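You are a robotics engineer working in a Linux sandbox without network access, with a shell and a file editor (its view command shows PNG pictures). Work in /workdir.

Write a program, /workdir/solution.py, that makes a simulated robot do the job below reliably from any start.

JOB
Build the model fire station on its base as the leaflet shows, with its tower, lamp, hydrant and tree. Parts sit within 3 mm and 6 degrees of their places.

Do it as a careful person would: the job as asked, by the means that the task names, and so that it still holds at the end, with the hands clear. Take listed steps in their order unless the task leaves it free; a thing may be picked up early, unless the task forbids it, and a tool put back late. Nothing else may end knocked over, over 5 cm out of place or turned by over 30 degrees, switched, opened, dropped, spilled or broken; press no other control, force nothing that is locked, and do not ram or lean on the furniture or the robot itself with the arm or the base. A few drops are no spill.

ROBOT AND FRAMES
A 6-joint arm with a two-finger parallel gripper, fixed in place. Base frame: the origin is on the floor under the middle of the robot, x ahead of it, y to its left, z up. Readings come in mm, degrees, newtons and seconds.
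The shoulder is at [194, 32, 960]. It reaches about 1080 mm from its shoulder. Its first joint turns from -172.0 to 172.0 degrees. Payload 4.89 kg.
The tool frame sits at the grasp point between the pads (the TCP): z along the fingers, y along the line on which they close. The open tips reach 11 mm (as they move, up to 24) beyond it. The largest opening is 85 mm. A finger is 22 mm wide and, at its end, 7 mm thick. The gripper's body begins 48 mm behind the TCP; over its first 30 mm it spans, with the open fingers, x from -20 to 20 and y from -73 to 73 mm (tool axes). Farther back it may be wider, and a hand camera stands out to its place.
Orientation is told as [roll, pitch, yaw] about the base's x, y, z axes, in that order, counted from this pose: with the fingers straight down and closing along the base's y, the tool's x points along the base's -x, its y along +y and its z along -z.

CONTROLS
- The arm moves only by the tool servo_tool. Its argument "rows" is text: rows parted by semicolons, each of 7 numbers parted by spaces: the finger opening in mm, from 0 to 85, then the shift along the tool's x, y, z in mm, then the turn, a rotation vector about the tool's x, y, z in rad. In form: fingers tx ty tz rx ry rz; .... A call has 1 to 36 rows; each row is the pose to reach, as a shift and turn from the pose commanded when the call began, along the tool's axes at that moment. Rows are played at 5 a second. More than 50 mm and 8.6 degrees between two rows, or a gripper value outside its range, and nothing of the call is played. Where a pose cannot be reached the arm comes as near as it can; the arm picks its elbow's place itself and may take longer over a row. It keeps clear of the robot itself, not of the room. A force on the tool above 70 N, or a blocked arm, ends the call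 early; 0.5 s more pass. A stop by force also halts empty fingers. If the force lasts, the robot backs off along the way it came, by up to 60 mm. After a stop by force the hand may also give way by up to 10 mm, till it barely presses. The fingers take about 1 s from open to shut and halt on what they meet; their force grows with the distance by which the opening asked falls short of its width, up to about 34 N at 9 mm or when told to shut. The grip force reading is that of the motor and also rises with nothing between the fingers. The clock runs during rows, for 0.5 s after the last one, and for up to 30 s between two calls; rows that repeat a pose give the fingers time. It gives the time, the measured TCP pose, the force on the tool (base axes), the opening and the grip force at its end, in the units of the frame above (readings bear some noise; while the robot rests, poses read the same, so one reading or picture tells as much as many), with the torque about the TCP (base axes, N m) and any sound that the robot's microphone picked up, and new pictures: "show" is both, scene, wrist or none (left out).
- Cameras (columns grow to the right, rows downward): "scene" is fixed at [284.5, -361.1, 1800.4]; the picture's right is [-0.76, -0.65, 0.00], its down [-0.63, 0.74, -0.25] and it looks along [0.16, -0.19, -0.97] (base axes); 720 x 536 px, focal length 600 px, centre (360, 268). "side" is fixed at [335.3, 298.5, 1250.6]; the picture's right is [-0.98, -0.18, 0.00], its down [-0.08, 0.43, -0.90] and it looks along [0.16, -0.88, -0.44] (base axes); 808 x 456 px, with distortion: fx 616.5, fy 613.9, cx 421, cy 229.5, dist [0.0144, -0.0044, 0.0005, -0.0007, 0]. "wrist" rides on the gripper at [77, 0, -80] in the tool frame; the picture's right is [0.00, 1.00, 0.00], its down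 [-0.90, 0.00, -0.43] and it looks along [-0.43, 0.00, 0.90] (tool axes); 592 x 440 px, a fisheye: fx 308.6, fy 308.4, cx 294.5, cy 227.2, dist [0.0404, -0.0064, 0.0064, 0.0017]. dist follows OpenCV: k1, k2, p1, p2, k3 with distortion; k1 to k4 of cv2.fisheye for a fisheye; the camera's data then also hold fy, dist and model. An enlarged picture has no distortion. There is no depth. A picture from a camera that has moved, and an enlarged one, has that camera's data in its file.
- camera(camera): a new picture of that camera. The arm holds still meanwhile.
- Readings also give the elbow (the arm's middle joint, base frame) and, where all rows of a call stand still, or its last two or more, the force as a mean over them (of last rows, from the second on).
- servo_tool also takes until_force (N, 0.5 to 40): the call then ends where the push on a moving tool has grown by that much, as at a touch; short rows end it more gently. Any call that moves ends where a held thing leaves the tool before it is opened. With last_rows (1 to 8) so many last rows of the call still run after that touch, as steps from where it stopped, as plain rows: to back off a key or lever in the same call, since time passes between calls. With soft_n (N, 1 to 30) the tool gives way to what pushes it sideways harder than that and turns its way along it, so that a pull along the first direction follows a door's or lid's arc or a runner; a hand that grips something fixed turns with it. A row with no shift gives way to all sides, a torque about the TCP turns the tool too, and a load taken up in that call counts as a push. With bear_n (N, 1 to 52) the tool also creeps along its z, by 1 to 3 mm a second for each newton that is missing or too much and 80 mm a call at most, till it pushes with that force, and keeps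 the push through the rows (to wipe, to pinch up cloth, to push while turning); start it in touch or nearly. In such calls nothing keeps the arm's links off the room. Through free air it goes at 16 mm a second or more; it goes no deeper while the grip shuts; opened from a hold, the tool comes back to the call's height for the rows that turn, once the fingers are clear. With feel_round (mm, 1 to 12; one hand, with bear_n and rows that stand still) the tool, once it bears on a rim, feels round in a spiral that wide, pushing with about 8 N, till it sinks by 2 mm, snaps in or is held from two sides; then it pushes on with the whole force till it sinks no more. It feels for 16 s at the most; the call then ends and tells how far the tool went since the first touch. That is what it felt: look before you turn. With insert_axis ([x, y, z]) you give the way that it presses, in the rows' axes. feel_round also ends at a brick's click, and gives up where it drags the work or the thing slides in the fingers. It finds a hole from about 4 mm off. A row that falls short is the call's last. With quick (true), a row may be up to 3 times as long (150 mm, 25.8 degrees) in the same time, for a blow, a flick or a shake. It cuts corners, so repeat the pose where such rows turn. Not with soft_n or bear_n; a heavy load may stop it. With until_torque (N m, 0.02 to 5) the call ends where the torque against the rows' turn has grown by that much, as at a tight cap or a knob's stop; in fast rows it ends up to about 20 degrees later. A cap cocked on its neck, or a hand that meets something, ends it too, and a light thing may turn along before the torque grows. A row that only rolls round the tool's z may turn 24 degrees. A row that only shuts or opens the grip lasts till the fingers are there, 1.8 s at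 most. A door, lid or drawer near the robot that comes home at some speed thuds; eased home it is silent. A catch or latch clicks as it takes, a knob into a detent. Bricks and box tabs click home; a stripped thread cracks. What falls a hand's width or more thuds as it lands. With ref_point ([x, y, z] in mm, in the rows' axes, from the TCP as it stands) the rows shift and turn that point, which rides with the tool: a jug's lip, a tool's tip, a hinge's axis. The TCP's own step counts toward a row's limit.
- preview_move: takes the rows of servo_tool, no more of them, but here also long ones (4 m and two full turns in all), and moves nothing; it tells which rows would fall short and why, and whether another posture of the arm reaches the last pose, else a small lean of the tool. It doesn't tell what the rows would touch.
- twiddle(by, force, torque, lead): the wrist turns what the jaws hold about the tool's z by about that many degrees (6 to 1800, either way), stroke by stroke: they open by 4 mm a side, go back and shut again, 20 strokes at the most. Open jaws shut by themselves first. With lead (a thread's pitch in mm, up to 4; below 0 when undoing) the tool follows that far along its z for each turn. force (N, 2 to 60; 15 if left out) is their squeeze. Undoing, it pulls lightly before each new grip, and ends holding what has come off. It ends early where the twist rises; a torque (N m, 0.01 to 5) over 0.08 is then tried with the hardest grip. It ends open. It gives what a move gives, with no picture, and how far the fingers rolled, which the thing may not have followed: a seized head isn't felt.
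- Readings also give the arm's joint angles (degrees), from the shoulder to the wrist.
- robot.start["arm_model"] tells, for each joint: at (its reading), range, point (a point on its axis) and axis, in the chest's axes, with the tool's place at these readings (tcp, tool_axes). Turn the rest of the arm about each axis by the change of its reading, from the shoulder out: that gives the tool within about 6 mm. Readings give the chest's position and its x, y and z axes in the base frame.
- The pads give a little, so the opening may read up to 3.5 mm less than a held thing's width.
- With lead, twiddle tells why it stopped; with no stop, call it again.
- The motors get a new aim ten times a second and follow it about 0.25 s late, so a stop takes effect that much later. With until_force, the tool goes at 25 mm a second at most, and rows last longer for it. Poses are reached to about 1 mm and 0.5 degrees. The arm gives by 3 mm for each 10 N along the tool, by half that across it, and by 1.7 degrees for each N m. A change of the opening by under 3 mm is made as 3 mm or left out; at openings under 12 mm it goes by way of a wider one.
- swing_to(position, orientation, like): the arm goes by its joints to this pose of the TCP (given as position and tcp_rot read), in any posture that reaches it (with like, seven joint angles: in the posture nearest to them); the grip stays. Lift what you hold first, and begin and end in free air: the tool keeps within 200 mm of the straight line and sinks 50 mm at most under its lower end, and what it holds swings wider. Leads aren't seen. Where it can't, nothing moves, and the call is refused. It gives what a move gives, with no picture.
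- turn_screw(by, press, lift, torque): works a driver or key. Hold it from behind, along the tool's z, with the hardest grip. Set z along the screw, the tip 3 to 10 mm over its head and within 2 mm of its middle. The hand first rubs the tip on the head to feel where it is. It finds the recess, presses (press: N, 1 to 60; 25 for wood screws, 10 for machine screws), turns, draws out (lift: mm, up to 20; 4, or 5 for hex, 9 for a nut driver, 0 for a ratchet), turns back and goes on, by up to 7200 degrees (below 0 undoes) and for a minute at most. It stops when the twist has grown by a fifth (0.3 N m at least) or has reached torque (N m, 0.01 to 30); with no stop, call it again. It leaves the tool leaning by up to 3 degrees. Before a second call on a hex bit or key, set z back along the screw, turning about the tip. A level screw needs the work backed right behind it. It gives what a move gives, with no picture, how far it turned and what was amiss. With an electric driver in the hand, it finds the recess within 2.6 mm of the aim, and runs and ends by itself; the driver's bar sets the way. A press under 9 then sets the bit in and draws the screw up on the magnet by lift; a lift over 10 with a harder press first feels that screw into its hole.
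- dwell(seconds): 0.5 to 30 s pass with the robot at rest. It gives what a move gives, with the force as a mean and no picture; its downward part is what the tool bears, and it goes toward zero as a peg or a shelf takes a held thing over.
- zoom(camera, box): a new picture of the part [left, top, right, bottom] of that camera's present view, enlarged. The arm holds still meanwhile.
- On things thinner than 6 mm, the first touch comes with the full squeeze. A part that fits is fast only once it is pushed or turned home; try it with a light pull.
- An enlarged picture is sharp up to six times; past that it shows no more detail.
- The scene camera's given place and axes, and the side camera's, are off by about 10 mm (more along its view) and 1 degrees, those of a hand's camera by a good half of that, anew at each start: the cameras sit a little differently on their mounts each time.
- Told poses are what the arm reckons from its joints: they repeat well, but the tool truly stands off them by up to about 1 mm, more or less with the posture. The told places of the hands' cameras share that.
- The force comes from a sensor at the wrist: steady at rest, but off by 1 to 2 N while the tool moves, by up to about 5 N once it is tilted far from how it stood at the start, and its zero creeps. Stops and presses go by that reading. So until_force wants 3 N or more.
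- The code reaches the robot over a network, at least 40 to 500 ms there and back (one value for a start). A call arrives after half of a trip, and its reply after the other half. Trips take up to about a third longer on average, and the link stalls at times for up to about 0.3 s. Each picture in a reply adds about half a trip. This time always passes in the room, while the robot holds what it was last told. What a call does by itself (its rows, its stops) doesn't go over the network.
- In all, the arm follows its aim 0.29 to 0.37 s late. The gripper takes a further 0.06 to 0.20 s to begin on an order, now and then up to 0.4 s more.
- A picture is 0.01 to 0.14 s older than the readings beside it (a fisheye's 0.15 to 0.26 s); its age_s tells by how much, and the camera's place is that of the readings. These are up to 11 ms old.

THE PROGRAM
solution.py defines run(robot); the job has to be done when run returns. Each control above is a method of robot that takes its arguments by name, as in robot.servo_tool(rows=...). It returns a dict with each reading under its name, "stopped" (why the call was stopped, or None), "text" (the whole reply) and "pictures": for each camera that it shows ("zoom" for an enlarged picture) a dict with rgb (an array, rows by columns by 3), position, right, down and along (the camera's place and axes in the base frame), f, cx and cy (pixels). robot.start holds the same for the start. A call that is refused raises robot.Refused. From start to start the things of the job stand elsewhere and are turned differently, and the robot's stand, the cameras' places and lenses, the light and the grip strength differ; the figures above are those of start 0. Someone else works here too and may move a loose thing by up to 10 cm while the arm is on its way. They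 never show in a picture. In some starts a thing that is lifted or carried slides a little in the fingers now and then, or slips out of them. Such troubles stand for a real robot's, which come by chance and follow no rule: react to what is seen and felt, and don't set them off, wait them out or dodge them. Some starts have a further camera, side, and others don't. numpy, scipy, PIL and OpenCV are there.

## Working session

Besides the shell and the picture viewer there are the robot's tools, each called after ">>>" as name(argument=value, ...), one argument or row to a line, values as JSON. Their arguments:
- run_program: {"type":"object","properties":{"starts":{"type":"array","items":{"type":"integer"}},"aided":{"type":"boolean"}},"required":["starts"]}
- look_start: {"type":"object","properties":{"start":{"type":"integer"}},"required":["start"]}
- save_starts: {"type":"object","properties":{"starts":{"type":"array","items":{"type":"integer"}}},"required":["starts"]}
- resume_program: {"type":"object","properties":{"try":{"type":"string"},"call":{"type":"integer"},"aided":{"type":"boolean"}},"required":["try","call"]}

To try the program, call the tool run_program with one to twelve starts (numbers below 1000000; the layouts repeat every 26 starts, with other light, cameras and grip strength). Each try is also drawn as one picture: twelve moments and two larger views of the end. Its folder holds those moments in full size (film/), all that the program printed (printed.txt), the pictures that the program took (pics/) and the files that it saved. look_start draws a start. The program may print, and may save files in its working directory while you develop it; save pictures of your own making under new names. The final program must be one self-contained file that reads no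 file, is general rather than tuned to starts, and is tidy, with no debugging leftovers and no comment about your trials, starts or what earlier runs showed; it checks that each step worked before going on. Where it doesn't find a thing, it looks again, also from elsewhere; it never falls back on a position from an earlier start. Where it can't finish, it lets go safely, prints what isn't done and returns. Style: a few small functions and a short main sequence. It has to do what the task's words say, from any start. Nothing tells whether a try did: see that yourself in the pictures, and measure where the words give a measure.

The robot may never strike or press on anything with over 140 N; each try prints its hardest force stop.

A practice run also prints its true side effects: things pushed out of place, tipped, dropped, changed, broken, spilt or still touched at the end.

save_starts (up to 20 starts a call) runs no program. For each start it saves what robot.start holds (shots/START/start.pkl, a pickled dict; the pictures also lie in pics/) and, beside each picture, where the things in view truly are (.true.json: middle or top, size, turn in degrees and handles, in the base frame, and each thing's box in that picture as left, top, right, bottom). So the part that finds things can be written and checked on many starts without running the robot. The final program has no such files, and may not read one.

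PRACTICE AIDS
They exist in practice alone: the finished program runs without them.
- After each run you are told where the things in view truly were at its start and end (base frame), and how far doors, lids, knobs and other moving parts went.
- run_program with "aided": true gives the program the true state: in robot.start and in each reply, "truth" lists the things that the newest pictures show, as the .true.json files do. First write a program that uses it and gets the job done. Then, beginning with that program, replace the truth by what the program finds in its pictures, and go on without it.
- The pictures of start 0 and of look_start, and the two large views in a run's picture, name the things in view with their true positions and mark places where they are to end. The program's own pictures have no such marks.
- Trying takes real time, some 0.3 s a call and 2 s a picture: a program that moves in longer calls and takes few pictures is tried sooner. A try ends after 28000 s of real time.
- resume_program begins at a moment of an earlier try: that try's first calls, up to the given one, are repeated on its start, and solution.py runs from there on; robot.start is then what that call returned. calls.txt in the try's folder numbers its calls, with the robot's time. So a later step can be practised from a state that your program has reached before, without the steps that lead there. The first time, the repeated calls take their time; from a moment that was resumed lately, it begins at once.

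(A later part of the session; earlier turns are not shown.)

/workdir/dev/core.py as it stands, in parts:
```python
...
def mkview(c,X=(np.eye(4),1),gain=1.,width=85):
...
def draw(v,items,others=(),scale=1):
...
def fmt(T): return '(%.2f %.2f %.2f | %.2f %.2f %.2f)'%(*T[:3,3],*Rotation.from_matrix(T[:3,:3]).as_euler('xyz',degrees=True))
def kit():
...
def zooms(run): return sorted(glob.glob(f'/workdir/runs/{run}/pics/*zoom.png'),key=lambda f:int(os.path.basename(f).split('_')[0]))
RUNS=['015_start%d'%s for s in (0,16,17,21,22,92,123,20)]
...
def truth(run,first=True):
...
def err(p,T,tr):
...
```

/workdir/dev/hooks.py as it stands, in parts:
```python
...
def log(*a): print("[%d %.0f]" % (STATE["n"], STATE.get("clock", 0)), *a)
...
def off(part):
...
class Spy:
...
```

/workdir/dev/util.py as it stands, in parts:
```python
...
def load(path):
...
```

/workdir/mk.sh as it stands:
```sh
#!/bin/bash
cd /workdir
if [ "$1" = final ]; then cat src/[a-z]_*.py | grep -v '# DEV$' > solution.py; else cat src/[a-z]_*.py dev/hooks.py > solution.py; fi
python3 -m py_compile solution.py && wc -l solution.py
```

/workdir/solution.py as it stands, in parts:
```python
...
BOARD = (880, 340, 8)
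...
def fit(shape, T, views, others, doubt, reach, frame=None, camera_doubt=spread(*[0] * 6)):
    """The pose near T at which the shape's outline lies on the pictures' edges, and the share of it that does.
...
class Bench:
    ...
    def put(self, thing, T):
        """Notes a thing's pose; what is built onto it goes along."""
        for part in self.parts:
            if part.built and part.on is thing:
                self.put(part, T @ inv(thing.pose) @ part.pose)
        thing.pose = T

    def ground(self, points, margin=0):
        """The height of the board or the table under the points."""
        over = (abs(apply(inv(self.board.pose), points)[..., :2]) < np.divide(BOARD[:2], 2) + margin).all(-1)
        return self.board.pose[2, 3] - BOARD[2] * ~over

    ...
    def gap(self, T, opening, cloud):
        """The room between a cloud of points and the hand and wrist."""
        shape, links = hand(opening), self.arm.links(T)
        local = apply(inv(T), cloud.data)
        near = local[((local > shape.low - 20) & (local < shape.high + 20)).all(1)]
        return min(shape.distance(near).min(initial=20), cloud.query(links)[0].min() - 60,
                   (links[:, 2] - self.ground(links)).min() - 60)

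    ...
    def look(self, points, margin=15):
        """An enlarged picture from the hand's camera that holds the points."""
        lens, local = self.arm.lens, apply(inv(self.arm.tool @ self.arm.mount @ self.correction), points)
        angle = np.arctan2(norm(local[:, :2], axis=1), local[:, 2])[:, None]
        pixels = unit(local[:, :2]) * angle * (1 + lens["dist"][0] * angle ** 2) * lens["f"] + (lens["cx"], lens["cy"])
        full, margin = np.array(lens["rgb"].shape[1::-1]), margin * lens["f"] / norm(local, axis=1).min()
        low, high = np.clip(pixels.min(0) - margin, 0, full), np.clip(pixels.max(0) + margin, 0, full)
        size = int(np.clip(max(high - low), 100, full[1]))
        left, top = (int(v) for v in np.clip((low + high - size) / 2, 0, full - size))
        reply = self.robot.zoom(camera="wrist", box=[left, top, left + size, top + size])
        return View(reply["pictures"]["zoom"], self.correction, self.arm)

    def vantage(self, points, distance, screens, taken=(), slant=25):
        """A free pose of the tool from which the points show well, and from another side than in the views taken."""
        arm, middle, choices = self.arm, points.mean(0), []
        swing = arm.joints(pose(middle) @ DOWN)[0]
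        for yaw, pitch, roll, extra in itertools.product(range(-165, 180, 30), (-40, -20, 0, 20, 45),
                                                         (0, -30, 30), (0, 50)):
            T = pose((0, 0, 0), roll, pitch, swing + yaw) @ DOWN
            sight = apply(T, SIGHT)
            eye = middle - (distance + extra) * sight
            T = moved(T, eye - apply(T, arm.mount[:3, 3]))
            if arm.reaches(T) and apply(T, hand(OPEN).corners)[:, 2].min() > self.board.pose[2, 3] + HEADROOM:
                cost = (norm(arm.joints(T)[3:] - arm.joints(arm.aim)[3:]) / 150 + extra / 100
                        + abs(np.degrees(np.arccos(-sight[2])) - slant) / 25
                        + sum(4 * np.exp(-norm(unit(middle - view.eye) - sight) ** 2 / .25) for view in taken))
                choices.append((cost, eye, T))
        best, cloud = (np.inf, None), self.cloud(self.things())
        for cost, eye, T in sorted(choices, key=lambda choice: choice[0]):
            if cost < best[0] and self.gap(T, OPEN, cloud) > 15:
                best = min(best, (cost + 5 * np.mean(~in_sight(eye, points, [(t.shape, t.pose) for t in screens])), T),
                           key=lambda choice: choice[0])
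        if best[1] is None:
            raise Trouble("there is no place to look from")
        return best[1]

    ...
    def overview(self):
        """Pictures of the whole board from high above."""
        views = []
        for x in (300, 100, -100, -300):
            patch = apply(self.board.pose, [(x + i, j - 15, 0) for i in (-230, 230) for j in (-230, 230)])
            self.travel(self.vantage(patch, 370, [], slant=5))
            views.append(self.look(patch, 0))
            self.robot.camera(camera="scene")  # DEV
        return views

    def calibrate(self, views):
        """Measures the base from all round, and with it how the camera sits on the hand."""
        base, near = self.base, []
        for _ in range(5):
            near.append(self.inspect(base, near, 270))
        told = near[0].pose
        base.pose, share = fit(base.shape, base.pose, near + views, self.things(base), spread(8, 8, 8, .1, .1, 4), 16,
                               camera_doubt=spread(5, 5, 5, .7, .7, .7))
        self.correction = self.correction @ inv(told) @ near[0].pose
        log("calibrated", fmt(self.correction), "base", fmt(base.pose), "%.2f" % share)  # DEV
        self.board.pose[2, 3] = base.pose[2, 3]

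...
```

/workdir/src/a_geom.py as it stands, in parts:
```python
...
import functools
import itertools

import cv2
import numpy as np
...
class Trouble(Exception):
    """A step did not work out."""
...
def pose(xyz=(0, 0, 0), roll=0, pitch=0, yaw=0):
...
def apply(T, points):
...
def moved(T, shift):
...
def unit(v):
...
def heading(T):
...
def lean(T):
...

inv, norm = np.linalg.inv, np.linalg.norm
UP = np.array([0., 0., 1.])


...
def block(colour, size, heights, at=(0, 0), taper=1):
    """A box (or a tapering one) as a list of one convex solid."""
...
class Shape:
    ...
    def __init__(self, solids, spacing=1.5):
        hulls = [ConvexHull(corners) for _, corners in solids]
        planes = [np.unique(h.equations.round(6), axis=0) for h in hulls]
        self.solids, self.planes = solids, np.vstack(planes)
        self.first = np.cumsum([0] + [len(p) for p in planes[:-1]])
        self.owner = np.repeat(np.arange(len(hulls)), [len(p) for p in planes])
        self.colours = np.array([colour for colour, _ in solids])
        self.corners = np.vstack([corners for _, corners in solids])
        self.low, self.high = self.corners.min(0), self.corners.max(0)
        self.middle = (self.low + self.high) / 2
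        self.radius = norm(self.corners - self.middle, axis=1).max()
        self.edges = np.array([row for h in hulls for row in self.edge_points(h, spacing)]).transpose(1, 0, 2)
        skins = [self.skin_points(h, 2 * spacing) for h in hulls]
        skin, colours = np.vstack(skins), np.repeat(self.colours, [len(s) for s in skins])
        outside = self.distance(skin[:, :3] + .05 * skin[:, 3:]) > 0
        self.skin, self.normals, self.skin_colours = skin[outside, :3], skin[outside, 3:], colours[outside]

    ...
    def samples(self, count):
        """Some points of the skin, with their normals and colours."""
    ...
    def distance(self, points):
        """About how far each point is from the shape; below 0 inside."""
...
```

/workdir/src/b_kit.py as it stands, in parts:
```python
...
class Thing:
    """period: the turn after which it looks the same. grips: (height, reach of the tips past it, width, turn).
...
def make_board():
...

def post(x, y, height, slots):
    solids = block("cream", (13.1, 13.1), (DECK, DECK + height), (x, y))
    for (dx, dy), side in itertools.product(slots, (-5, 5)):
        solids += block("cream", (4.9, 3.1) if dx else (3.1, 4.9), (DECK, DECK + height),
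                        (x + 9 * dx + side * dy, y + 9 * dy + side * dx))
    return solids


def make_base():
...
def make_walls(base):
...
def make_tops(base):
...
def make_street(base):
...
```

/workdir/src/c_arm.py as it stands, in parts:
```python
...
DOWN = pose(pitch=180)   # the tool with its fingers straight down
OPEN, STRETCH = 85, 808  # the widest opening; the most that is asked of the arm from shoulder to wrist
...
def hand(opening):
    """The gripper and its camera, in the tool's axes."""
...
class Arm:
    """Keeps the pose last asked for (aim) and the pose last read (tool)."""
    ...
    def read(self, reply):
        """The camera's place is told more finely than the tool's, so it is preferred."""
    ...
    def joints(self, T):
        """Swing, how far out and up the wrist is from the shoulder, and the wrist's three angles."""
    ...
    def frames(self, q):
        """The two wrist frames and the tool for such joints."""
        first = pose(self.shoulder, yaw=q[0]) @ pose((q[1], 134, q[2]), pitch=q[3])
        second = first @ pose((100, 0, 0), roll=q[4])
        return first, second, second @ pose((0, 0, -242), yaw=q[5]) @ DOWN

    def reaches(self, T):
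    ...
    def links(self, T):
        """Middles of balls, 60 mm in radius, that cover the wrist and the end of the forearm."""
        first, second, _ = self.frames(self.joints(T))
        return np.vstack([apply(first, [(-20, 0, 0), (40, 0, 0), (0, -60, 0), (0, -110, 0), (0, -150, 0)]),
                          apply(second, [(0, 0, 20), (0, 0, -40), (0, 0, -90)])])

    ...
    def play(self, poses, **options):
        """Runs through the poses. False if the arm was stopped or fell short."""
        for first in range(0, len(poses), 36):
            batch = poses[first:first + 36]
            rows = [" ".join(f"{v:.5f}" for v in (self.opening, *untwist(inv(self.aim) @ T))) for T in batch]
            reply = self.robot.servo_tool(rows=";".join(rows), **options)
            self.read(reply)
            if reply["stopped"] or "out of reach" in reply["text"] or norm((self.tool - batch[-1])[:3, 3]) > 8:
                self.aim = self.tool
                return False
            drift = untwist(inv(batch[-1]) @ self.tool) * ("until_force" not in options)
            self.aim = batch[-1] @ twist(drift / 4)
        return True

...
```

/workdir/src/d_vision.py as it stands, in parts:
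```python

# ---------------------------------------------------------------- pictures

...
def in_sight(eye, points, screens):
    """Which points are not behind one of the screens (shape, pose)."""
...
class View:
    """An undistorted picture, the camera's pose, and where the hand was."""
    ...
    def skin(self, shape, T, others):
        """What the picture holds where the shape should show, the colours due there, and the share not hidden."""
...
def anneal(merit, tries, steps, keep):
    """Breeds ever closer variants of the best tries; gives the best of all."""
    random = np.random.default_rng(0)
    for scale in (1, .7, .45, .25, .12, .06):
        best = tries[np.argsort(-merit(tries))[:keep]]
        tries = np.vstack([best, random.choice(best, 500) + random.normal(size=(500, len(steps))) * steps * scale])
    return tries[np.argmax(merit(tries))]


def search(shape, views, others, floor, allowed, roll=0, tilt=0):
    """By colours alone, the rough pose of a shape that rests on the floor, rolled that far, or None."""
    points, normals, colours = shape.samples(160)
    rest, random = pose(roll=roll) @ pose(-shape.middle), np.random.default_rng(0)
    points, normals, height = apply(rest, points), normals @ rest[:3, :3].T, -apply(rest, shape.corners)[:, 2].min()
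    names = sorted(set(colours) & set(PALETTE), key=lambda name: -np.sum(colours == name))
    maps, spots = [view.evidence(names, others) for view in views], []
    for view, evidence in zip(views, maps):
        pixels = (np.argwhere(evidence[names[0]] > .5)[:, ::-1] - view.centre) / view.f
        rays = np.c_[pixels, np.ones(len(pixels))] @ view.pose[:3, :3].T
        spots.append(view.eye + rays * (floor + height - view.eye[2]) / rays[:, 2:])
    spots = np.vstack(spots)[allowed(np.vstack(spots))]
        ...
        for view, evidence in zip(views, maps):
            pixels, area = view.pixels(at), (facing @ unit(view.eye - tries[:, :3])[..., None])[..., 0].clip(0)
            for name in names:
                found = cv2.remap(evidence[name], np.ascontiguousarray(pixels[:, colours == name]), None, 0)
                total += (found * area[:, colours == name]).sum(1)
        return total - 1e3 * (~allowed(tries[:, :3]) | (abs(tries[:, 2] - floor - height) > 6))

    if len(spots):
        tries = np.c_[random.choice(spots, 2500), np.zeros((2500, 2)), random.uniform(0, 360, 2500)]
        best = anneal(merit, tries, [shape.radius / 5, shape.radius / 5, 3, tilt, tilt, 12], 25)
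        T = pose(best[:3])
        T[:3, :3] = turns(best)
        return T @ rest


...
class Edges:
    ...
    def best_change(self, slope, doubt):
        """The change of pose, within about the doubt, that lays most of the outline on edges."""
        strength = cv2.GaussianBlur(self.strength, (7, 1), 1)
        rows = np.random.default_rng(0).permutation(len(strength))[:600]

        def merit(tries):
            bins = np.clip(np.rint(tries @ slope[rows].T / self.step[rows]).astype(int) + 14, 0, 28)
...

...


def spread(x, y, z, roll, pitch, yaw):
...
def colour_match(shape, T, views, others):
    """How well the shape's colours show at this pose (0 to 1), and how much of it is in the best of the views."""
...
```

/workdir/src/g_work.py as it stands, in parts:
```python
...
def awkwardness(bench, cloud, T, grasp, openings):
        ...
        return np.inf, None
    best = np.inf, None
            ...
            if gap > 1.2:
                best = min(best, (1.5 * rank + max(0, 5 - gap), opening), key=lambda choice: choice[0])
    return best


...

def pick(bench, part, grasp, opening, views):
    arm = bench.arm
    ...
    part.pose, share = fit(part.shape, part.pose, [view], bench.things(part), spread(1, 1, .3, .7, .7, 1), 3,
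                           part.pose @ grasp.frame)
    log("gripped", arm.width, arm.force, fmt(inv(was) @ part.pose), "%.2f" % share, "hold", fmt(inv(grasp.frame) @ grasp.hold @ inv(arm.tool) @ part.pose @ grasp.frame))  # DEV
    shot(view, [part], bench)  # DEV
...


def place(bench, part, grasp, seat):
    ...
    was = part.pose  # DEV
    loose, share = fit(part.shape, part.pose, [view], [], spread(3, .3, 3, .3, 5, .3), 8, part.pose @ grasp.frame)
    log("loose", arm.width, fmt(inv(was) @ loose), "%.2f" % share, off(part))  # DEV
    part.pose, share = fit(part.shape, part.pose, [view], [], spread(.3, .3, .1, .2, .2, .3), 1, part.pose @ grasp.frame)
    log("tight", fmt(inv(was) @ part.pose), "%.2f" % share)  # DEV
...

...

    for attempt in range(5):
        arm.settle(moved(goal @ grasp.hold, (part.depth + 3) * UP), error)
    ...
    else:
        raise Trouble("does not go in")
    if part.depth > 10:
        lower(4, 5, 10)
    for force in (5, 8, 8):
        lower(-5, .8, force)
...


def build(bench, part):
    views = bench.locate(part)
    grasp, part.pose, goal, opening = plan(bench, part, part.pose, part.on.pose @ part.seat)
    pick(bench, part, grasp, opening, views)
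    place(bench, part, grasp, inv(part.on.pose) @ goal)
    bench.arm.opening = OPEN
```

```bash
cd /workdir; cat > dev/t7.py <<'EOF'
from core import *
board,base,parts=kit()
def ground(points):
    over = (abs(apply(inv(board.pose), points)[..., :2]) < np.divide(BOARD[:2], 2)).all(-1)
    return board.pose[2, 3] - BOARD[2] * ~over
def find(p,V,found,allowed,tr,verbose):
    best=(0,None); tried=[]; sh=p.shape; lean_=1+7*(sh.radius<40)
    for roll in (0,0,0,90,90):
        ok=lambda q:allowed(q)&np.all([norm(q-c,axis=1)>p.shape.radius*.7 for r,c in tried if r==roll],axis=0)
        T=search(sh,V,found,744,ok,roll,lean_-1)
        if T is None: continue
        m=apply(T,sh.middle); tried.append((roll,m))
        e0=err(p,T,tr)[0]
        T,q=fit(sh,T,V,found,spread(5,5,4,lean_,lean_,10),8,inv(T)@pose(m)); cm=colour_match(sh,T,V,found)[0]
        e,d=err(p,T,tr); s=q*cm; txt=''
        if not roll:
            m=apply(T,sh.middle)
            F,q2=fit(sh,pose((*m[:2],ground(m)),yaw=heading(T)),V,found,spread(5,5,.3,0,0,5),5); cm2=colour_match(sh,F,V,found)[0]
            txt='flat %s %.2f %.2f'%(err(p,F,tr)[0][10:-14],q2,cm2)
            if q2*cm2>s-.05: T,s=F,q2*cm2; txt+=' *'
        if verbose or err(p,T,tr)[1]>2.5 or s<.55 or '*' not in txt: print('   ',roll,e0,'\n        ',e,'q %.2f cm %.2f'%(q,cm),txt)
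        if s>best[0]: best=s,T
        if best[0]>.5: break
    return best
for run in RUNS:
    X,gain,poses,idx=pickle.load(open(f'../runs/{run}/cal.pkl','rb')); tr=truth(run); _,_,p2,_=pickle.load(open(f'../runs/{run}/off.pkl','rb'))
    Z=zooms(run); board.pose=p2['board']; board.pose[2,3]=poses['base'][2,3]
    allowed=lambda p:(abs(apply(inv(board.pose),p)[:,:2]+(0,10))<(480,205)).all(1)
    print('==',run); t=time.time()
    for p in parts+[base]: p.pose=poses[p.name]
    for p in parts:
        if p.name in idx:
            V=[mkview(load(f),X,gain=gain) for f in Z[slice(*idx[p.name])]]
            s,T=find(p,V,[o for o in parts+[base] if o is not p],allowed,tr,run==RUNS[0])
    print('  %.1fs'%(time.time()-t))
EOF
cd dev; OMP_NUM_THREADS=1 python3 t7.py
```

```text
== 015_start0
    0 long wall  d=[ 1.7 -0.1 -0.8]   yaw   0.0 tilt  0.0/0  
         long wall  d=[ 0.8  0.1 -1.1]   yaw  -0.1 tilt  0.1/0  q 0.91 cm 0.84 flat  d=[ 0.8  0.1 -1. ]   yaw  -0. 0.89 0.84 *
    0 left wall  d=[ 0.5 -2.6 -4.3]   yaw  -2.7 tilt  0.0/0  
         left wall  d=[ 0.3  0.5 -4.8]   yaw  -0.0 tilt  0.2/0  q 0.89 cm 0.93 flat  d=[ 0.4 -0.2 -0.6]   yaw   0. 0.93 0.95 *
    0 left door  d=[-0.1  5.2 -2.4]   yaw   4.1 tilt  3.5/0  
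         left door  d=[ 0.3 -0.1 -0.3]   yaw  -0.0 tilt  0.1/0  q 1.00 cm 1.00 flat  d=[ 0.2 -0.2 -0.4]   yaw  -0. 1.00 1.00 *
    0 name wall  d=[ 2.7 -4.  -5.4]   yaw  -1.4 tilt  0.0/0  
         name wall  d=[ 0.4 -0.9 -0.3]   yaw  -0.2 tilt  0.5/0  q 0.92 cm 0.98 flat  d=[ 0.3 -0.9 -0.4]   yaw  -0. 0.90 0.98 *
    0 roof       d=[ 2.  -0.9 -0.8]   yaw  -2.1 tilt  0.0/0  
         roof       d=[-0.1 -0.2 -1. ]   yaw  -0.5 tilt  0.1/0  q 0.56 cm 0.89 flat  d=[-0.1 -0.2 -0.9]   yaw  -0. 0.56 0.89 *
    0 roof       d=[26.5 63.2 -1.5]   yaw  -6.6 tilt  0.0/0  
         roof       d=[22.4 62.7  2.9]   yaw  -0.6 tilt  2.2/0  q 0.26 cm 0.68 flat  d=[23.8 64.  -0.8]   yaw  -0. 0.19 0.67 *
    0 roof       d=[-48.1 -47.   -6.6] yaw -25.5 tilt  0.0/0  
         roof       d=[-51.  -46.9  -7.6] yaw -32.5 tilt  0.2/0  q 0.05 cm 0.56 flat  d=[-48.5 -48.5  -0.8] yaw -32. 0.05 0.57 *
    90 roof       d=[-1.  -2.1 27.4]   yaw  -9.6 tilt 90.0/0  
         roof       d=[ 5.2 -2.5 25.8]   yaw  -0.3 tilt 89.1/0  q 0.18 cm 0.73 
    90 roof       d=[-53.9 -46.2  27.9] yaw  -5.4 tilt 90.0/0  
         roof       d=[-47.7 -47.7  29.3] yaw  -0.5 tilt 89.6/0  q 0.08 cm 0.64 
    0 tower      d=[ 0.3  0.4 -1.6]   yaw   1.7 tilt  0.0/0  
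         tower      d=[0.5 0.4 0.1]      yaw  -0.4 tilt  0.1/0  q 0.77 cm 0.87 flat  d=[0.5 0.4 0.1]      yaw  -0. 0.76 0.87 *
    0 belfry     d=[ 1.4 -0.3  0.4]   yaw  -6.2 tilt  1.7/0  
         belfry     d=[ 0.3  0.4 -0.5]   yaw   0.3 tilt  0.4/0  q 0.95 cm 0.82 flat  d=[ 0.3  0.4 -0.5]   yaw   0. 0.95 0.82 *
    0 spire      d=[ 0.9  3.  -5.8]   yaw  -0.5 tilt 19.7/13 
         spire      d=[ 0.7 -0.2 -0.4]   yaw   0.3 tilt 13.0/13 q 0.79 cm 0.98 flat  d=[ 1.6 -1.  -6.2]   yaw   0. 0.42 0.91
    0 tree       d=[ 0.7  0.5 -1.2]   yaw   0.0 tilt  4.8/0  
         tree       d=[ 1.2 -0.   0. ]   yaw  -0.0 tilt  0.1/0  q 0.86 cm 0.95 flat  d=[ 1.2 -0.  -0.1]   yaw  -0. 0.85 0.95 *
    0 hydrant    d=[ 0.1 -0.7 -1.9]   yaw   0.0 tilt 16.1/0  
         hydrant    d=[ 1.1 -0.3 -0.6]   yaw   0.0 tilt  0.5/0  q 0.96 cm 1.00 flat  d=[ 1.1 -0.3 -0.6]   yaw   0. 0.97 1.00 *
    0 lamp       d=[ 1.7 -0.  -2.2]   yaw   0.0 tilt  0.7/0  
         lamp       d=[ 1.3 -0.1 -0.4]   yaw   0.0 tilt  0.3/0  q 0.82 cm 0.93 flat  d=[ 1.3 -0.1 -0.3]   yaw   0. 0.85 0.94 *
  6.5s
== 015_start16
    0 roof       d=[-0.8  0.6 -2.5]   yaw  -0.7 tilt  0.0/0  
         roof       d=[-0.8  0.4 -0.7]   yaw   0.1 tilt  0.3/0  q 0.80 cm 0.90 flat  d=[-0.8  0.5 -0.5]   yaw   0. 0.72 0.89
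    0 spire      d=[ 1.2  2.  -0.5]   yaw  -1.9 tilt  6.2/14 
         spire      d=[-0.7  0.4  0.1]   yaw  -0.1 tilt 13.5/14 q 0.96 cm 0.99 flat  d=[ 1.6  2.4 -5.5]   yaw   2. 0.38 0.90
    0 hydrant    d=[2.9 1.4 1.8]      yaw   0.0 tilt 29.6/89 
         hydrant    d=[3.3 1.2 1.2]      yaw   0.0 tilt 26.7/89 q 0.66 cm 0.91 flat  d=[ 2.4 -0.8  2.4]   yaw   0. 0.61 0.84
  4.9s
== 015_start17
    0 spire      d=[ 3.   1.4 -1.6]   yaw  -2.6 tilt  5.2/13 
         spire      d=[-0.   0.3 -0.2]   yaw   0.6 tilt 12.7/13 q 0.89 cm 0.99 flat  d=[ 3.2  1.5 -5.2]   yaw   2. 0.37 0.87
  4.8s
== 015_start21
  5.0s
== 015_start22
    0 tower      d=[-0.2  0.6 -3.8]   yaw   1.7 tilt  0.0/0  
         tower      d=[-0.5  0.7 -0.1]   yaw   0.3 tilt  0.3/0  q 0.97 cm 0.92 flat  d=[-0.4  0.7 -0.1]   yaw   0. 0.91 0.92
  5.0s
== 015_start92
    0 roof       d=[ 2.1 -0.2 -4.7]   yaw  -0.1 tilt  0.0/0  
         roof       d=[ 0.4 -0.2 -0.9]   yaw   0.1 tilt  0.3/0  q 0.66 cm 0.90 flat  d=[ 0.4 -0.2 -0.8]   yaw   0. 0.61 0.90 *
  4.9s
== 015_start123
    0 spire      d=[ 8.2  0.5 -3.6]   yaw  -1.3 tilt 23.8/15 
         spire      d=[ 7.3  1.  -2.8]   yaw  -3.5 tilt 21.2/15 q 0.33 cm 0.94 flat  d=[2.2 0.1 1.4]      yaw   1. 0.43 0.92 *
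    0 spire      d=[-13.3   4.2  -0.2] yaw  33.2 tilt 24.4/15 
         spire      d=[-4.6  2.9 -2.3]   yaw  27.4 tilt 35.8/15 q 0.21 cm 0.83 flat  d=[-0.1  1.3 -6.3]   yaw  27. 0.15 0.79
    0 spire      d=[ -5.2 -17.1  -6.7] yaw   9.1 tilt 22.1/15 
         spire      d=[-13.7 -14.3  -3.4] yaw   2.0 tilt 15.7/15 q 0.21 cm 0.47 flat  d=[-13.  -16.2  -6.1] yaw   2. 0.12 0.40
    90 spire      d=[ 6.6  9.3 -5.1]   yaw  28.1 tilt 71.1/15 
         spire      d=[ 7.1  8.9 -5.8]   yaw  21.2 tilt 63.3/15 q 0.27 cm 0.88 
    90 spire      d=[-9.  -3.3 -3.9]   yaw -34.9 tilt 78.2/15 
         spire      d=[-6.1 -0.1 -6.9]   yaw -37.3 tilt 85.1/15 q 0.23 cm 0.90 
  6.4s
== 015_start20
    0 belfry     d=[ 1.2 -0.4  0.8]   yaw  -0.1 tilt 17.8/16 
         belfry     d=[ 0.4 -0.2 -1.2]   yaw  -2.0 tilt 16.3/16 q 0.83 cm 0.82 flat  d=[ 2.2 -2.5 -6.9]   yaw  -3. 0.37 0.74
  4.8s
```

```bash
cd /workdir/dev; cat > t8.py <<'EOF'
from core import *
board,base,parts=kit(); p=parts[6]; I=[]
for run in ['015_start0','015_start92']:
    X,gain,poses,idx=pickle.load(open(f'../runs/{run}/cal.pkl','rb')); Z=zooms(run)
    V=[mkview(load(f),X,gain=gain) for f in Z[slice(*idx[p.name])]]
    T,q=fit(p.shape,poses['roof'],V,[],spread(5,5,4,1,1,5),8); print(fmt(T),q)
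    I+=[draw(v,[(p.shape,T)]) for v in V]
cv2.imwrite('v.png',np.vstack([np.hstack(I[:2]),np.hstack(I[2:])])[:,:,::-1]); print(I[0].shape)
EOF
OMP_NUM_THREADS=1 python3 t8.py
```

```text
(635.89 -822.21 747.53 | -0.03 -0.14 69.54) 0.5631102543299041
(704.33 -644.20 747.63 | -0.09 0.24 -13.90) 0.6557695740095879
(592, 592, 3)
```

View /workdir/dev/v.png

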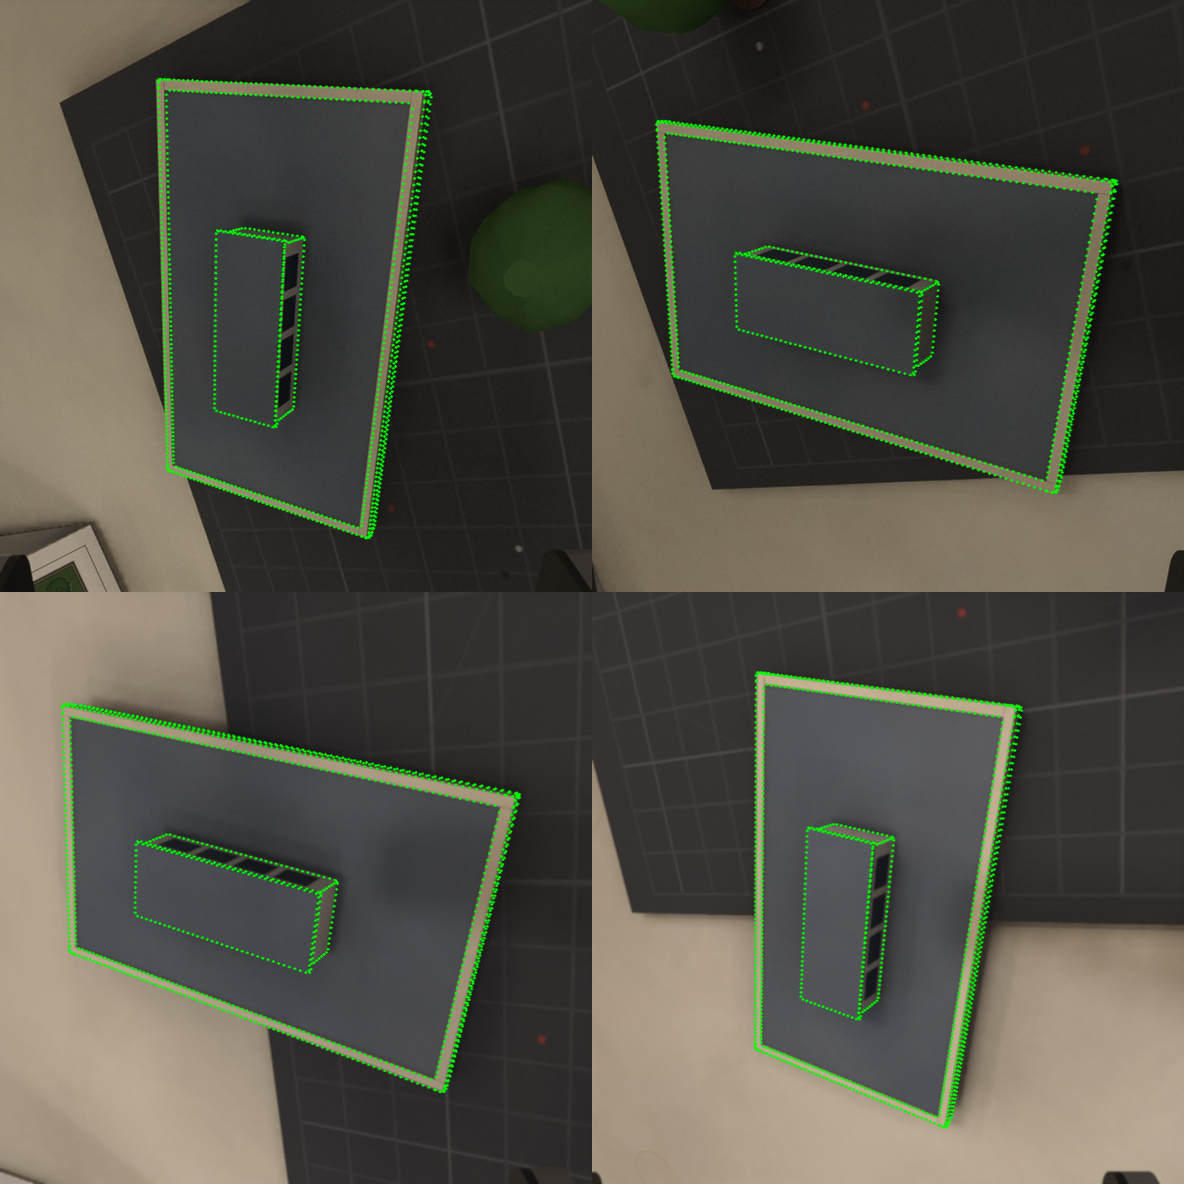

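```bash
cd /workdir; python3 - <<'EOF'
s=open('src/d_vision.py').read()
s=s.replace('''    random = np.random.default_rng(0)
    for scale in''','''    for scale in''').replace("random.choice(best, 500) + random.normal","RANDOM.choice(best, 500) + RANDOM.normal")
s=s.replace("rest, random = pose(roll=roll) @ pose(-shape.middle), np.random.default_rng(0)","rest = pose(roll=roll) @ pose(-shape.middle)")
s=s.replace("np.c_[random.choice(spots, 2500), np.zeros((2500, 2)), random.uniform","np.c_[RANDOM.choice(spots, 2500), np.zeros((2500, 2)), RANDOM.uniform")
s=s.replace("np.random.default_rng(0).permutation(len(strength))","RANDOM.permutation(len(strength))")
open('src/d_vision.py','w').write(s)
s=open('src/a_geom.py').read()
s=s.replace("UP = np.array([0., 0., 1.])","UP = np.array([0., 0., 1.])\nRANDOM = np.random.default_rng(0)")
open('src/a_geom.py','w').write(s)
s=open('src/b_kit.py').read()
s=s.replace('''def post(x, y''','''def make_leaflet():
    """The room that the leaflet on its stand takes up behind the board, in the board's axes."""
    corners = [(x, y, z) for x in (-310, 310) for y, z in ((200, -8), (395, 262), (395, -8))]
    return Thing("leaflet", [("dull", np.array(corners))], 6.)


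def make_holder():
    return Thing("holder", block("tan", (36, 6), (0, 11), (0, 6.5)) + block("tan", (36, 6), (0, 11), (0, -6.5)), 2.)


def post(x, y''')
open('src/b_kit.py','w').write(s)
EOF
cat > src/f_bench.py <<'EOF'


# ---------------------------------------------------------------- the bench: what stands where

SIGHT = unit(np.array([-.3, 0, .95]))   # a line of sight of the hand's camera that is clear of the fingers
TABLE = 740                             # about the height of a work table; the board's is measured
HEADROOM = 125                          # above the board: higher than any loose part
LIKELY, CERTAIN = .4, .66               # scores of a match


class Bench:
    def __init__(self, robot):
        self.robot, self.arm = robot, Arm(robot)
        self.gain, self.correction, self.scale = 1, np.eye(4), 1
        self.board, self.base, self.fixtures = make_board(), make_base(), [make_leaflet()]
        self.walls = make_walls(self.base)
        self.parts = self.walls + make_tops(self.base) + make_street(self.base)

    def things(self, *but):
        return [t for t in (self.base, *self.parts, *self.fixtures) if t.pose is not None and t not in but]

    def put(self, thing, T):
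        """Notes a thing's pose; what is built onto it goes along."""
        for part in self.parts:
            if part.built and part.on is thing:
                self.put(part, T @ inv(thing.pose) @ part.pose)
        thing.pose = T

    def over_board(self, points, margin=40):
        return (abs(apply(inv(self.board.pose), points)[..., :2]) < np.divide(BOARD[:2], 2) + margin).all(-1)

    def ground(self, points, margin=0):
        """The height of the board or the table under the points."""
        return self.board.pose[2, 3] - BOARD[2] * ~self.over_board(points, margin)

    def cloud(self, things):
        return cKDTree(np.vstack([apply(t.pose, np.vstack([t.shape.skin, t.shape.edges[0][::2]])) for t in things]))

    def gap(self, T, opening, cloud):
        """The room between a cloud of points and the hand and wrist."""
        shape, links = hand(opening), self.arm.links(T)
        local = apply(inv(T), cloud.data)
        near = local[((local > shape.low - 20) & (local < shape.high + 20)).all(1)]
        return min(shape.distance(near).min(initial=20), cloud.query(links)[0].min() - 60,
                   (links[:, 2] - self.ground(links)).min() - 60)

    def travel(self, goal, load=()):
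        tops = [t.corners()[:, 2].max() + 20 for t in self.things(*self.fixtures)]
        self.arm.travel(goal, max([self.board.pose[2, 3] + HEADROOM] + tops), load)

    def look(self, points, margin=15):
        """An enlarged picture from the hand's camera that holds the points."""
        lens, local = self.arm.lens, apply(inv(self.arm.tool @ self.arm.mount @ self.correction), points)
        angle = np.arctan2(norm(local[:, :2], axis=1), local[:, 2])[:, None]
        pixels = unit(local[:, :2]) * angle * (1 + lens["dist"][0] * angle ** 2) * lens["f"] + (lens["cx"], lens["cy"])
        full, margin = np.array(lens["rgb"].shape[1::-1]), margin * lens["f"] / norm(local, axis=1).min()
        low, high = np.clip(pixels.min(0) - margin, 0, full), np.clip(pixels.max(0) + margin, 0, full)
        size = int(np.clip(max(high - low), 100, full[1]))
        left, top = (int(v) for v in np.clip((low + high - size) / 2, 0, full - size))
        reply = self.robot.zoom(camera="wrist", box=[left, top, left + size, top + size])
        return View(reply["pictures"]["zoom"], self.arm, self.gain, self.correction, self.scale)

    def vantage(self, points, distance, screens, taken=(), slant=25):
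        """A free pose of the tool from which the points show well, and from another side than in the views taken."""
        arm, middle, choices = self.arm, points.mean(0), []
        swing = arm.joints(pose(middle) @ DOWN)[0]
        for yaw, pitch, roll, extra in itertools.product(range(-165, 180, 30), (-40, -20, 0, 20, 45),
                                                         (0, -30, 30), (0, 50)):
            T = pose((0, 0, 0), roll, pitch, swing + yaw) @ DOWN
            sight = apply(T, SIGHT)
            eye = middle - (distance + extra) * sight
            T = moved(T, eye - apply(T, arm.mount[:3, 3]))
            if arm.reaches(T) and apply(T, hand(OPEN).corners)[:, 2].min() > self.board.pose[2, 3] + HEADROOM:
                cost = (norm(arm.joints(T)[3:] - arm.joints(arm.aim)[3:]) / 150 + extra / 100
                        + abs(np.degrees(np.arccos(-sight[2])) - slant) / 25
                        + sum(4 * np.exp(-norm(unit(middle - view.eye) - sight) ** 2 / .25) for view in taken))
                choices.append((cost, eye, T))
        best, cloud = (np.inf, None), self.cloud(self.things())
        for cost, eye, T in sorted(choices, key=first):
            if cost < best[0] and self.gap(T, OPEN, cloud) > 15:
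                hidden = np.mean(~in_sight(eye, points, [(t.shape, t.pose) for t in screens]))
                best = min(best, (cost + 5 * hidden, T), key=first)
        if best[1] is None:
            raise Trouble("there is no place to look from")
        return best[1]

    def inspect(self, thing, count=2, distance=220):
        """Close pictures of a thing from several sides."""
        points, views = apply(thing.pose, thing.shape.samples(100)[0]), []
        for _ in range(count):
            self.travel(self.vantage(points, distance, self.things(thing), views))
            views.append(self.look(thing.corners()))
        return views

    def overview(self, slant=5):
        """Pictures of the whole board from high above."""
        views = []
        for x in (300, 100, -100, -300):
            patch = apply(self.board.pose, [(x + i, j - 15, 0) for i in (-230, 230) for j in (-230, 230)])
            self.travel(self.vantage(patch, 370, [], slant=slant))
            views.append(self.look(patch, 0))
        return views

    def refine(self, thing, T, views):
        """A score and the exact pose for a rough one; the thing stands flat unless the pictures say otherwise."""
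        shape, others = thing.shape, self.things(thing)
        tilt = 8 if shape.radius < 35 else 2
        T, quality = fit(shape, T, views, others, spread(5, 5, 4, tilt, tilt, 10), 8,
                         inv(T) @ pose(apply(T, shape.middle)))
        results = [(quality * colour_match(shape, T, views, others)[0] - .08, T)]
        if lean(T) < 12:
            middle = apply(T, shape.middle)
            T, quality = fit(shape, pose((*middle[:2], self.ground(middle)), yaw=heading(T)), views, others,
                             spread(5, 5, .3, 0, 0, 5), 5)
            results.append((quality * colour_match(shape, T, views, others)[0], T))
        return max(results, key=first)

    def find(self, thing, views):
        """Searches the views for a thing, upright or fallen. Notes its pose if it is there."""
        best, wrong = (LIKELY, None), []

        def allowed(points):
            return self.over_board(points) & np.all([norm(points - w, axis=1) > thing.shape.radius for w in wrong], 0)

        for roll in (0, 0, 90, 0, 90, 0):
            T = search(thing.shape, views, self.things(thing), self.board.pose[2, 3] - 4, allowed, roll,
                       7 * (thing.shape.radius < 35))
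            if T is not None:
                score, T = self.refine(thing, T, views)
                best = max(best, (score, T), key=first)
                if score > CERTAIN:
                    break
                if not roll and colour_match(thing.shape, T, views, self.things(thing))[0] < .7:
                    wrong.append(apply(T, thing.shape.middle))
        if best[1] is not None:
            self.put(thing, best[1])
        log("find", thing.name, len(views), "%.2f" % best[0], best[1] is not None and (fmt(thing.pose), off(thing)))  # DEV
        return best[1] is not None

    def locate(self, part):
        """Measures where a loose part is; if it is not where it was, the whole board is searched."""
        for slant in (5, 20, 30):
            if part.pose is not None and self.find(part, self.inspect(part)):
                return
            part.pose = None
            self.find(part, self.overview(slant))
        raise Trouble("it was not found")


# ---------------------------------------------------------------- the first survey

def balance(images):
    """Gains that give the light table top its usual colour."""
    return np.array([165, 158, 142]) / np.percentile(np.vstack([i.reshape(-1, 3) for i in images]), 85, axis=0)


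def find_board(bench):
    """Finds the board roughly with the fixed camera, then gives pictures of it from the hand's."""
    board, scene = bench.board, bench.robot.start["pictures"]["scene"]
    T = search(board.shape, [View(scene, bench.arm, balance([scene["rgb"]]))], [], TABLE,
               lambda points: norm(points[:, :2], axis=1) < 1200)
    if T is None:
        raise Trouble("the work board was not found")
    board.pose = bench.fixtures[0].pose = T @ pose(yaw=180 * (T[:2, 1] @ T[:2, 3] < 0))
    views = bench.overview()
    bench.gain = balance([view.image for view in views])
    for view in views:
        view.image *= bench.gain
    log("rough board", fmt(board.pose))  # DEV
    for reach in (140, 50):
        board.pose, quality = fit(board.shape, board.pose, views, [], spread(50, 50, 0, 0, 0, 5), reach)
        log("board", fmt(board.pose), quality)  # DEV
    grey = np.vstack([rgb[colours == "dark"] for rgb, colours, _ in (v.skin(board.shape, board.pose, []) for v in views)])
    for view in views:
        view.image *= 52 / np.median(grey, axis=0)
    bench.gain *= 52 / np.median(grey, axis=0)
    bench.fixtures[0].pose = board.pose
    return views


def calibrate(bench, views):
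    """Measures the base from all round, and with it the lens and how the camera sits on the hand."""
    base, board = bench.base, bench.board
    guesses = [search(base.shape, views, [], board.pose[2, 3], functools.partial(bench.over_board, margin=-40))
               for _ in range(3)]
    base.pose = max(guesses, key=lambda T: colour_match(base.shape, T, views, []))
    near = bench.inspect(base, 5, 270)
    told, f = near[0].pose, near[0].f
    base.pose, quality = fit(base.shape, base.pose, near + views, [], spread(8, 8, 8, .05, .05, 4), 24,
                             camera_doubt=np.r_[spread(7, 7, 9, .7, .7, .7), .005])
    bench.correction, bench.scale = bench.correction @ inv(told) @ near[0].pose, bench.scale * near[0].f / f
    log("calibrated", fmt(bench.correction), bench.scale, "base", fmt(base.pose), "%.2f" % quality)  # DEV
    board.pose[2, 3] = base.pose[2, 3]
    board.pose = bench.fixtures[0].pose = fit(board.shape, board.pose, views, [base], spread(9, 9, 0, 0, 0, 2), 24)[0]
    return quality > .6


def survey(bench):
    views = find_board(bench)
    if not any(calibrate(bench, views) for _ in range(3)):
        raise Trouble("the base was not found")
    for part in sorted(bench.parts, key=lambda part: -np.prod(part.shape.high - part.shape.low + 20)):
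        bench.find(part, views)
EOF
python3 - <<'EOF'
s=open('/workdir/src/a_geom.py').read()
s=s.replace("import itertools\n","import itertools\nimport operator\n").replace("inv, norm = np.linalg.inv, np.linalg.norm","inv, norm, first = np.linalg.inv, np.linalg.norm, operator.itemgetter(0)")
s=s.replace("self.first","self.starts")
open('/workdir/src/a_geom.py','w').write(s)
s=open('/workdir/src/c_arm.py').read()
s=s.replace('''        first = pose(self.shoulder, yaw=q[0]) @ pose((q[1], 134, q[2]), pitch=q[3])
        second = first @ pose((100, 0, 0), roll=q[4])
        return first, second, second @''','''        inner = pose(self.shoulder, yaw=q[0]) @ pose((q[1], 134, q[2]), pitch=q[3])
        outer = inner @ pose((100, 0, 0), roll=q[4])
        return inner, outer, outer @''').replace("first, second, _ = self.frames","inner, outer, _ = self.frames").replace("apply(first, [","apply(inner, [").replace("apply(second, [","apply(outer, [")
s=s.replace("for first in range(0, len(poses), 36):\n            batch = poses[first:first + 36]","for k in range(0, len(poses), 36):\n            batch = poses[k:k + 36]")
open('/workdir/src/c_arm.py','w').write(s)
s=open('/workdir/src/g_work.py').read()
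s=s.replace("key=lambda choice: choice[0]","key=first")
s=s.replace("def pick(bench, part, grasp, opening, views):","def pick(bench, part, grasp, opening):")
s=s.replace("3,\n                           part.pose @ grasp.frame)","3,\n                           grasp.frame)").replace("8, part.pose @ grasp.frame)","8, grasp.frame)").replace("1, part.pose @ grasp.frame)","1, grasp.frame)")
s=s.replace('''    views = bench.locate(part)
''','''    bench.locate(part)
    if part in bench.walls:
        bench.fixtures.append(make_holder())
        bench.fixtures[-1].pose = part.pose
''').replace("pick(bench, part, grasp, opening, views)","pick(bench, part, grasp, opening)")
s=s.replace('''        raise Trouble("does not go in")''','''        log("DOES NOT GO IN")''').replace("for attempt in range(5):","for attempt in range(2):").replace("for force in (5, 8, 8):","for force in (6,) if part.depth > 10 else (5, 10, 20):")
open('/workdir/src/g_work.py','w').write(s)
EOF
cat > src/y_main.py <<'EOF'


def run(robot):
    robot = Spy(robot)  # DEV
    bench = Bench(robot)
    survey(bench)
    for part in bench.parts:
        build(bench, part)
    bench.inspect(bench.base, distance=330)
EOF
./mk.sh; python3 - <<'EOF'
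import sys; sys.path.insert(0,'/workdir/dev')
from core import *
b,base,parts=kit()
print([p.name for p in sorted(parts,key=lambda part: -np.prod(part.shape.high - part.shape.low + 20))],[(p.name,round(p.shape.radius)) for p in parts])
EOF
```

```text
1011 solution.py
['roof', 'tower', 'long wall', 'tree', 'left wall', 'right wall', 'spire', 'name wall', 'belfry', 'left door', 'right door', 'lamp', 'hydrant'] [('long wall', 76), ('left wall', 52), ('right wall', 52), ('left door', 38), ('right door', 38), ('name wall', 65), ('roof', 96), ('tower', 61), ('belfry', 30), ('spire', 35), ('tree', 37), ('hydrant', 11), ('lamp', 35)]
```

>>> run_program(
  starts=[1],
  aided=true,
)

```text
start 1: the program ran to its end; ended at 699 s after 319 calls; force stops 0; side effects: none; picture: runs/016_start1/film.png
truly, at the start (base frame, mm): diorama base middle [547.0, -497.0, 803.0], turned -90.0 degrees; long brick wall middle [619.0, -252.0, 790.0], turned -90.0 degrees; short brick wall middle [544.0, -297.0, 790.0], turned -90.0 degrees; short brick wall middle [544.0, -197.0, 790.0], turned -90.0 degrees; red bay door middle [467.0, -297.0, 774.0], turned -90.0 degrees; red bay door middle [467.0, -197.0, 774.0], turned -90.0 degrees; name wall middle [394.0, -432.0, 764.0], turned -90.0 degrees; station roof middle [644.0, -822.0, 761.0], turned 118.0 degrees; hose tower middle [328.0, -530.0, 803.0], turned -176.0 degrees; belfry middle [342.0, -825.0, 767.0], turned -22.0 degrees; green spire middle [454.0, -688.0, 765.0], turned -132.0 degrees; street lamp middle [364.0, -277.0, 782.0], turned 146.0 degrees; hydrant middle [306.0, -596.0, 749.0], turned 58.0 degrees; model tree middle [364.0, -643.0, 783.0], turned 55.0 degrees; black work board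 middle [489.0, -497.0, 749.0], turned -90.0 degrees; leaflet middle [796.0, -455.0, 873.0], turned -92.0 degrees
truly, at the end (base frame, mm): diorama base middle [547.0, -497.0, 803.0], turned -90.0 degrees; long brick wall middle [610.0, -462.0, 810.0], turned -90.0 degrees; short brick wall middle [571.0, -392.0, 810.0], turned 0.0 degrees; short brick wall middle [571.0, -532.0, 810.0], turned 0.0 degrees; red bay door middle [532.0, -427.0, 794.0], turned 90.0 degrees; red bay door middle [532.0, -497.0, 794.0], turned 90.0 degrees; name wall middle [532.0, -462.0, 836.0], turned -90.0 degrees; station roof middle [571.0, -462.0, 865.0], turned 90.0 degrees; hose tower middle [589.0, -589.0, 823.0], turned -180.0 degrees; belfry middle [589.0, -589.0, 891.0], turned 0.0 degrees; green spire middle [590.0, -589.0, 920.0], turned -180.0 degrees; street lamp middle [487.0, -385.0, 802.0], turned 177.0 degrees; hydrant middle [485.0, -541.0, 777.0], turned 65.0 degrees; model tree middle [504.0, -593.0, 803.0], turned 3.0 degrees; black work board middle [489.0, -497.0, 749.0], turned -90.0 degrees; leaflet middle [796.0, -455.0, 873.0], turned -92.0 degrees
   lower -5 False (0.24 0.15 0.86 | -0.10 0.09 -0.12) [0.7 0.1 0.2] ['stopped in row 10: the force on the tool']
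[263 560]   lower -5 False (0.20 0.20 0.78 | -0.11 0.08 -0.12) [0.7 0.  0.4] ['stopped in row 8: the force on the tool ']
[264 562]   lower -5 True (0.07 0.05 0.75 | -0.23 -0.05 -0.13) [-0.3  3.3 12.7] ['']
[270 576] find hydrant 2 0.96 ('(306.36 -595.36 739.92 | -0.00 0.00 -112.73)', 'TRUE-est [-0.4 -0.6  0.6] tilt 0')
[270 576] plan hydrant cost 9.4 ('(-3.75 0.00 29.50 | 180.00 30.00 180.00)', 36)
[272 603] hover (306.44 -595.58 739.92 | 0.00 0.02 -22.74) 0.97
[277 611] gripped 12.8 [ 0.8 -0.1 -0.5] (0.48 -0.63 0.41 | -0.02 0.24 -0.01) 0.90 hold (0.43 -0.17 1.51 | -0.07 0.21 0.08)
[280 618] loose 12.8 (-1.65 0.10 0.68 | -0.01 0.91 -0.00) 0.94 TRUE-est [ 0.2 -0.4 -0.1] tilt 1
[280 618] tight (-0.08 0.11 0.02 | -0.00 0.04 0.00) 0.92
[281 618] support (-0.04 0.35 0.20 | 0.00 0.01 -0.04) 0.83
[283 622]   settled (-0.03 0.20 9.02 | 0.09 0.15 0.10) [ 0.8  0.  -0.2]
[284 625]   lower 2.5 True (-0.17 0.04 2.78 | 0.11 0.12 0.09) [ 0.7 -0.4 -0.3] ['']
[285 627]   lower -5 False (-0.30 -0.01 0.62 | 0.10 0.15 0.08) [ 1.3 -0.1  0.1] ['stopped in row 6: the force on the tool ']
[286 629]   lower -5 False (-0.09 -0.23 0.72 | 0.01 -0.01 0.12) [ 1.1 -0.3  0.4] ['stopped in row 8: the force on the tool ']
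[287 632]   lower -5 True (-0.10 -0.03 0.86 | -0.23 -0.39 0.18) [ 2.4  0.1 12.2] ['']
[293 644] find lamp 2 0.93 ('(364.16 -276.70 747.81 | 0.00 0.00 -16.56)', 'TRUE-est [-0.2 -0.3 -0.2] tilt 0')
[293 644] plan lamp cost 0.1 ('(-0.00 0.00 72.99 | 180.00 0.00 180.00)', 37)
[295 650] hover (363.83 -276.57 747.81 | 0.02 -0.01 -61.56) 0.96
[300 658] gripped 13.6 [0.9 0.5 0.5] (0.13 0.17 -0.05 | -0.47 -0.05 -0.00) 0.89 hold (0.40 -0.25 0.64 | -0.79 -0.02 0.03)
[303 664] loose 13.6 (0.09 0.04 -0.25 | -0.03 0.17 -0.00) 0.87 TRUE-est [0.3 0.3 0. ] tilt 0
[303 664] tight (-0.00 0.04 0.00 | -0.02 0.05 -0.00) 0.87
[304 664] support (0.08 -0.11 -0.02 | 0.00 0.00 0.03) 0.92
[309 674]   settled (-0.07 -0.00 10.79 | -0.18 0.07 -0.12) [ 0.9  0.2 -0.1]
[310 676]   lower 4.699999999999999 True (0.00 0.04 4.61 | -0.20 0.05 -0.15) [ 0.7  0.4 -0.1] ['']
[311 679]   lower -5 False (-0.12 0.13 0.01 | -0.18 0.05 -0.14) [0.9 0.4 0.3] ['stopped in row 11: the force on the tool']
[312 682]   lower -5 False (0.29 -0.09 -0.04 | -0.20 0.01 -0.13) [1.2 0.4 0.2] ['stopped in row 8: the force on the tool ']
[313 684]   lower -5 True (0.80 -0.26 0.35 | -0.21 -0.06 -0.12) [ 0.   2.  11.6] ['']
```

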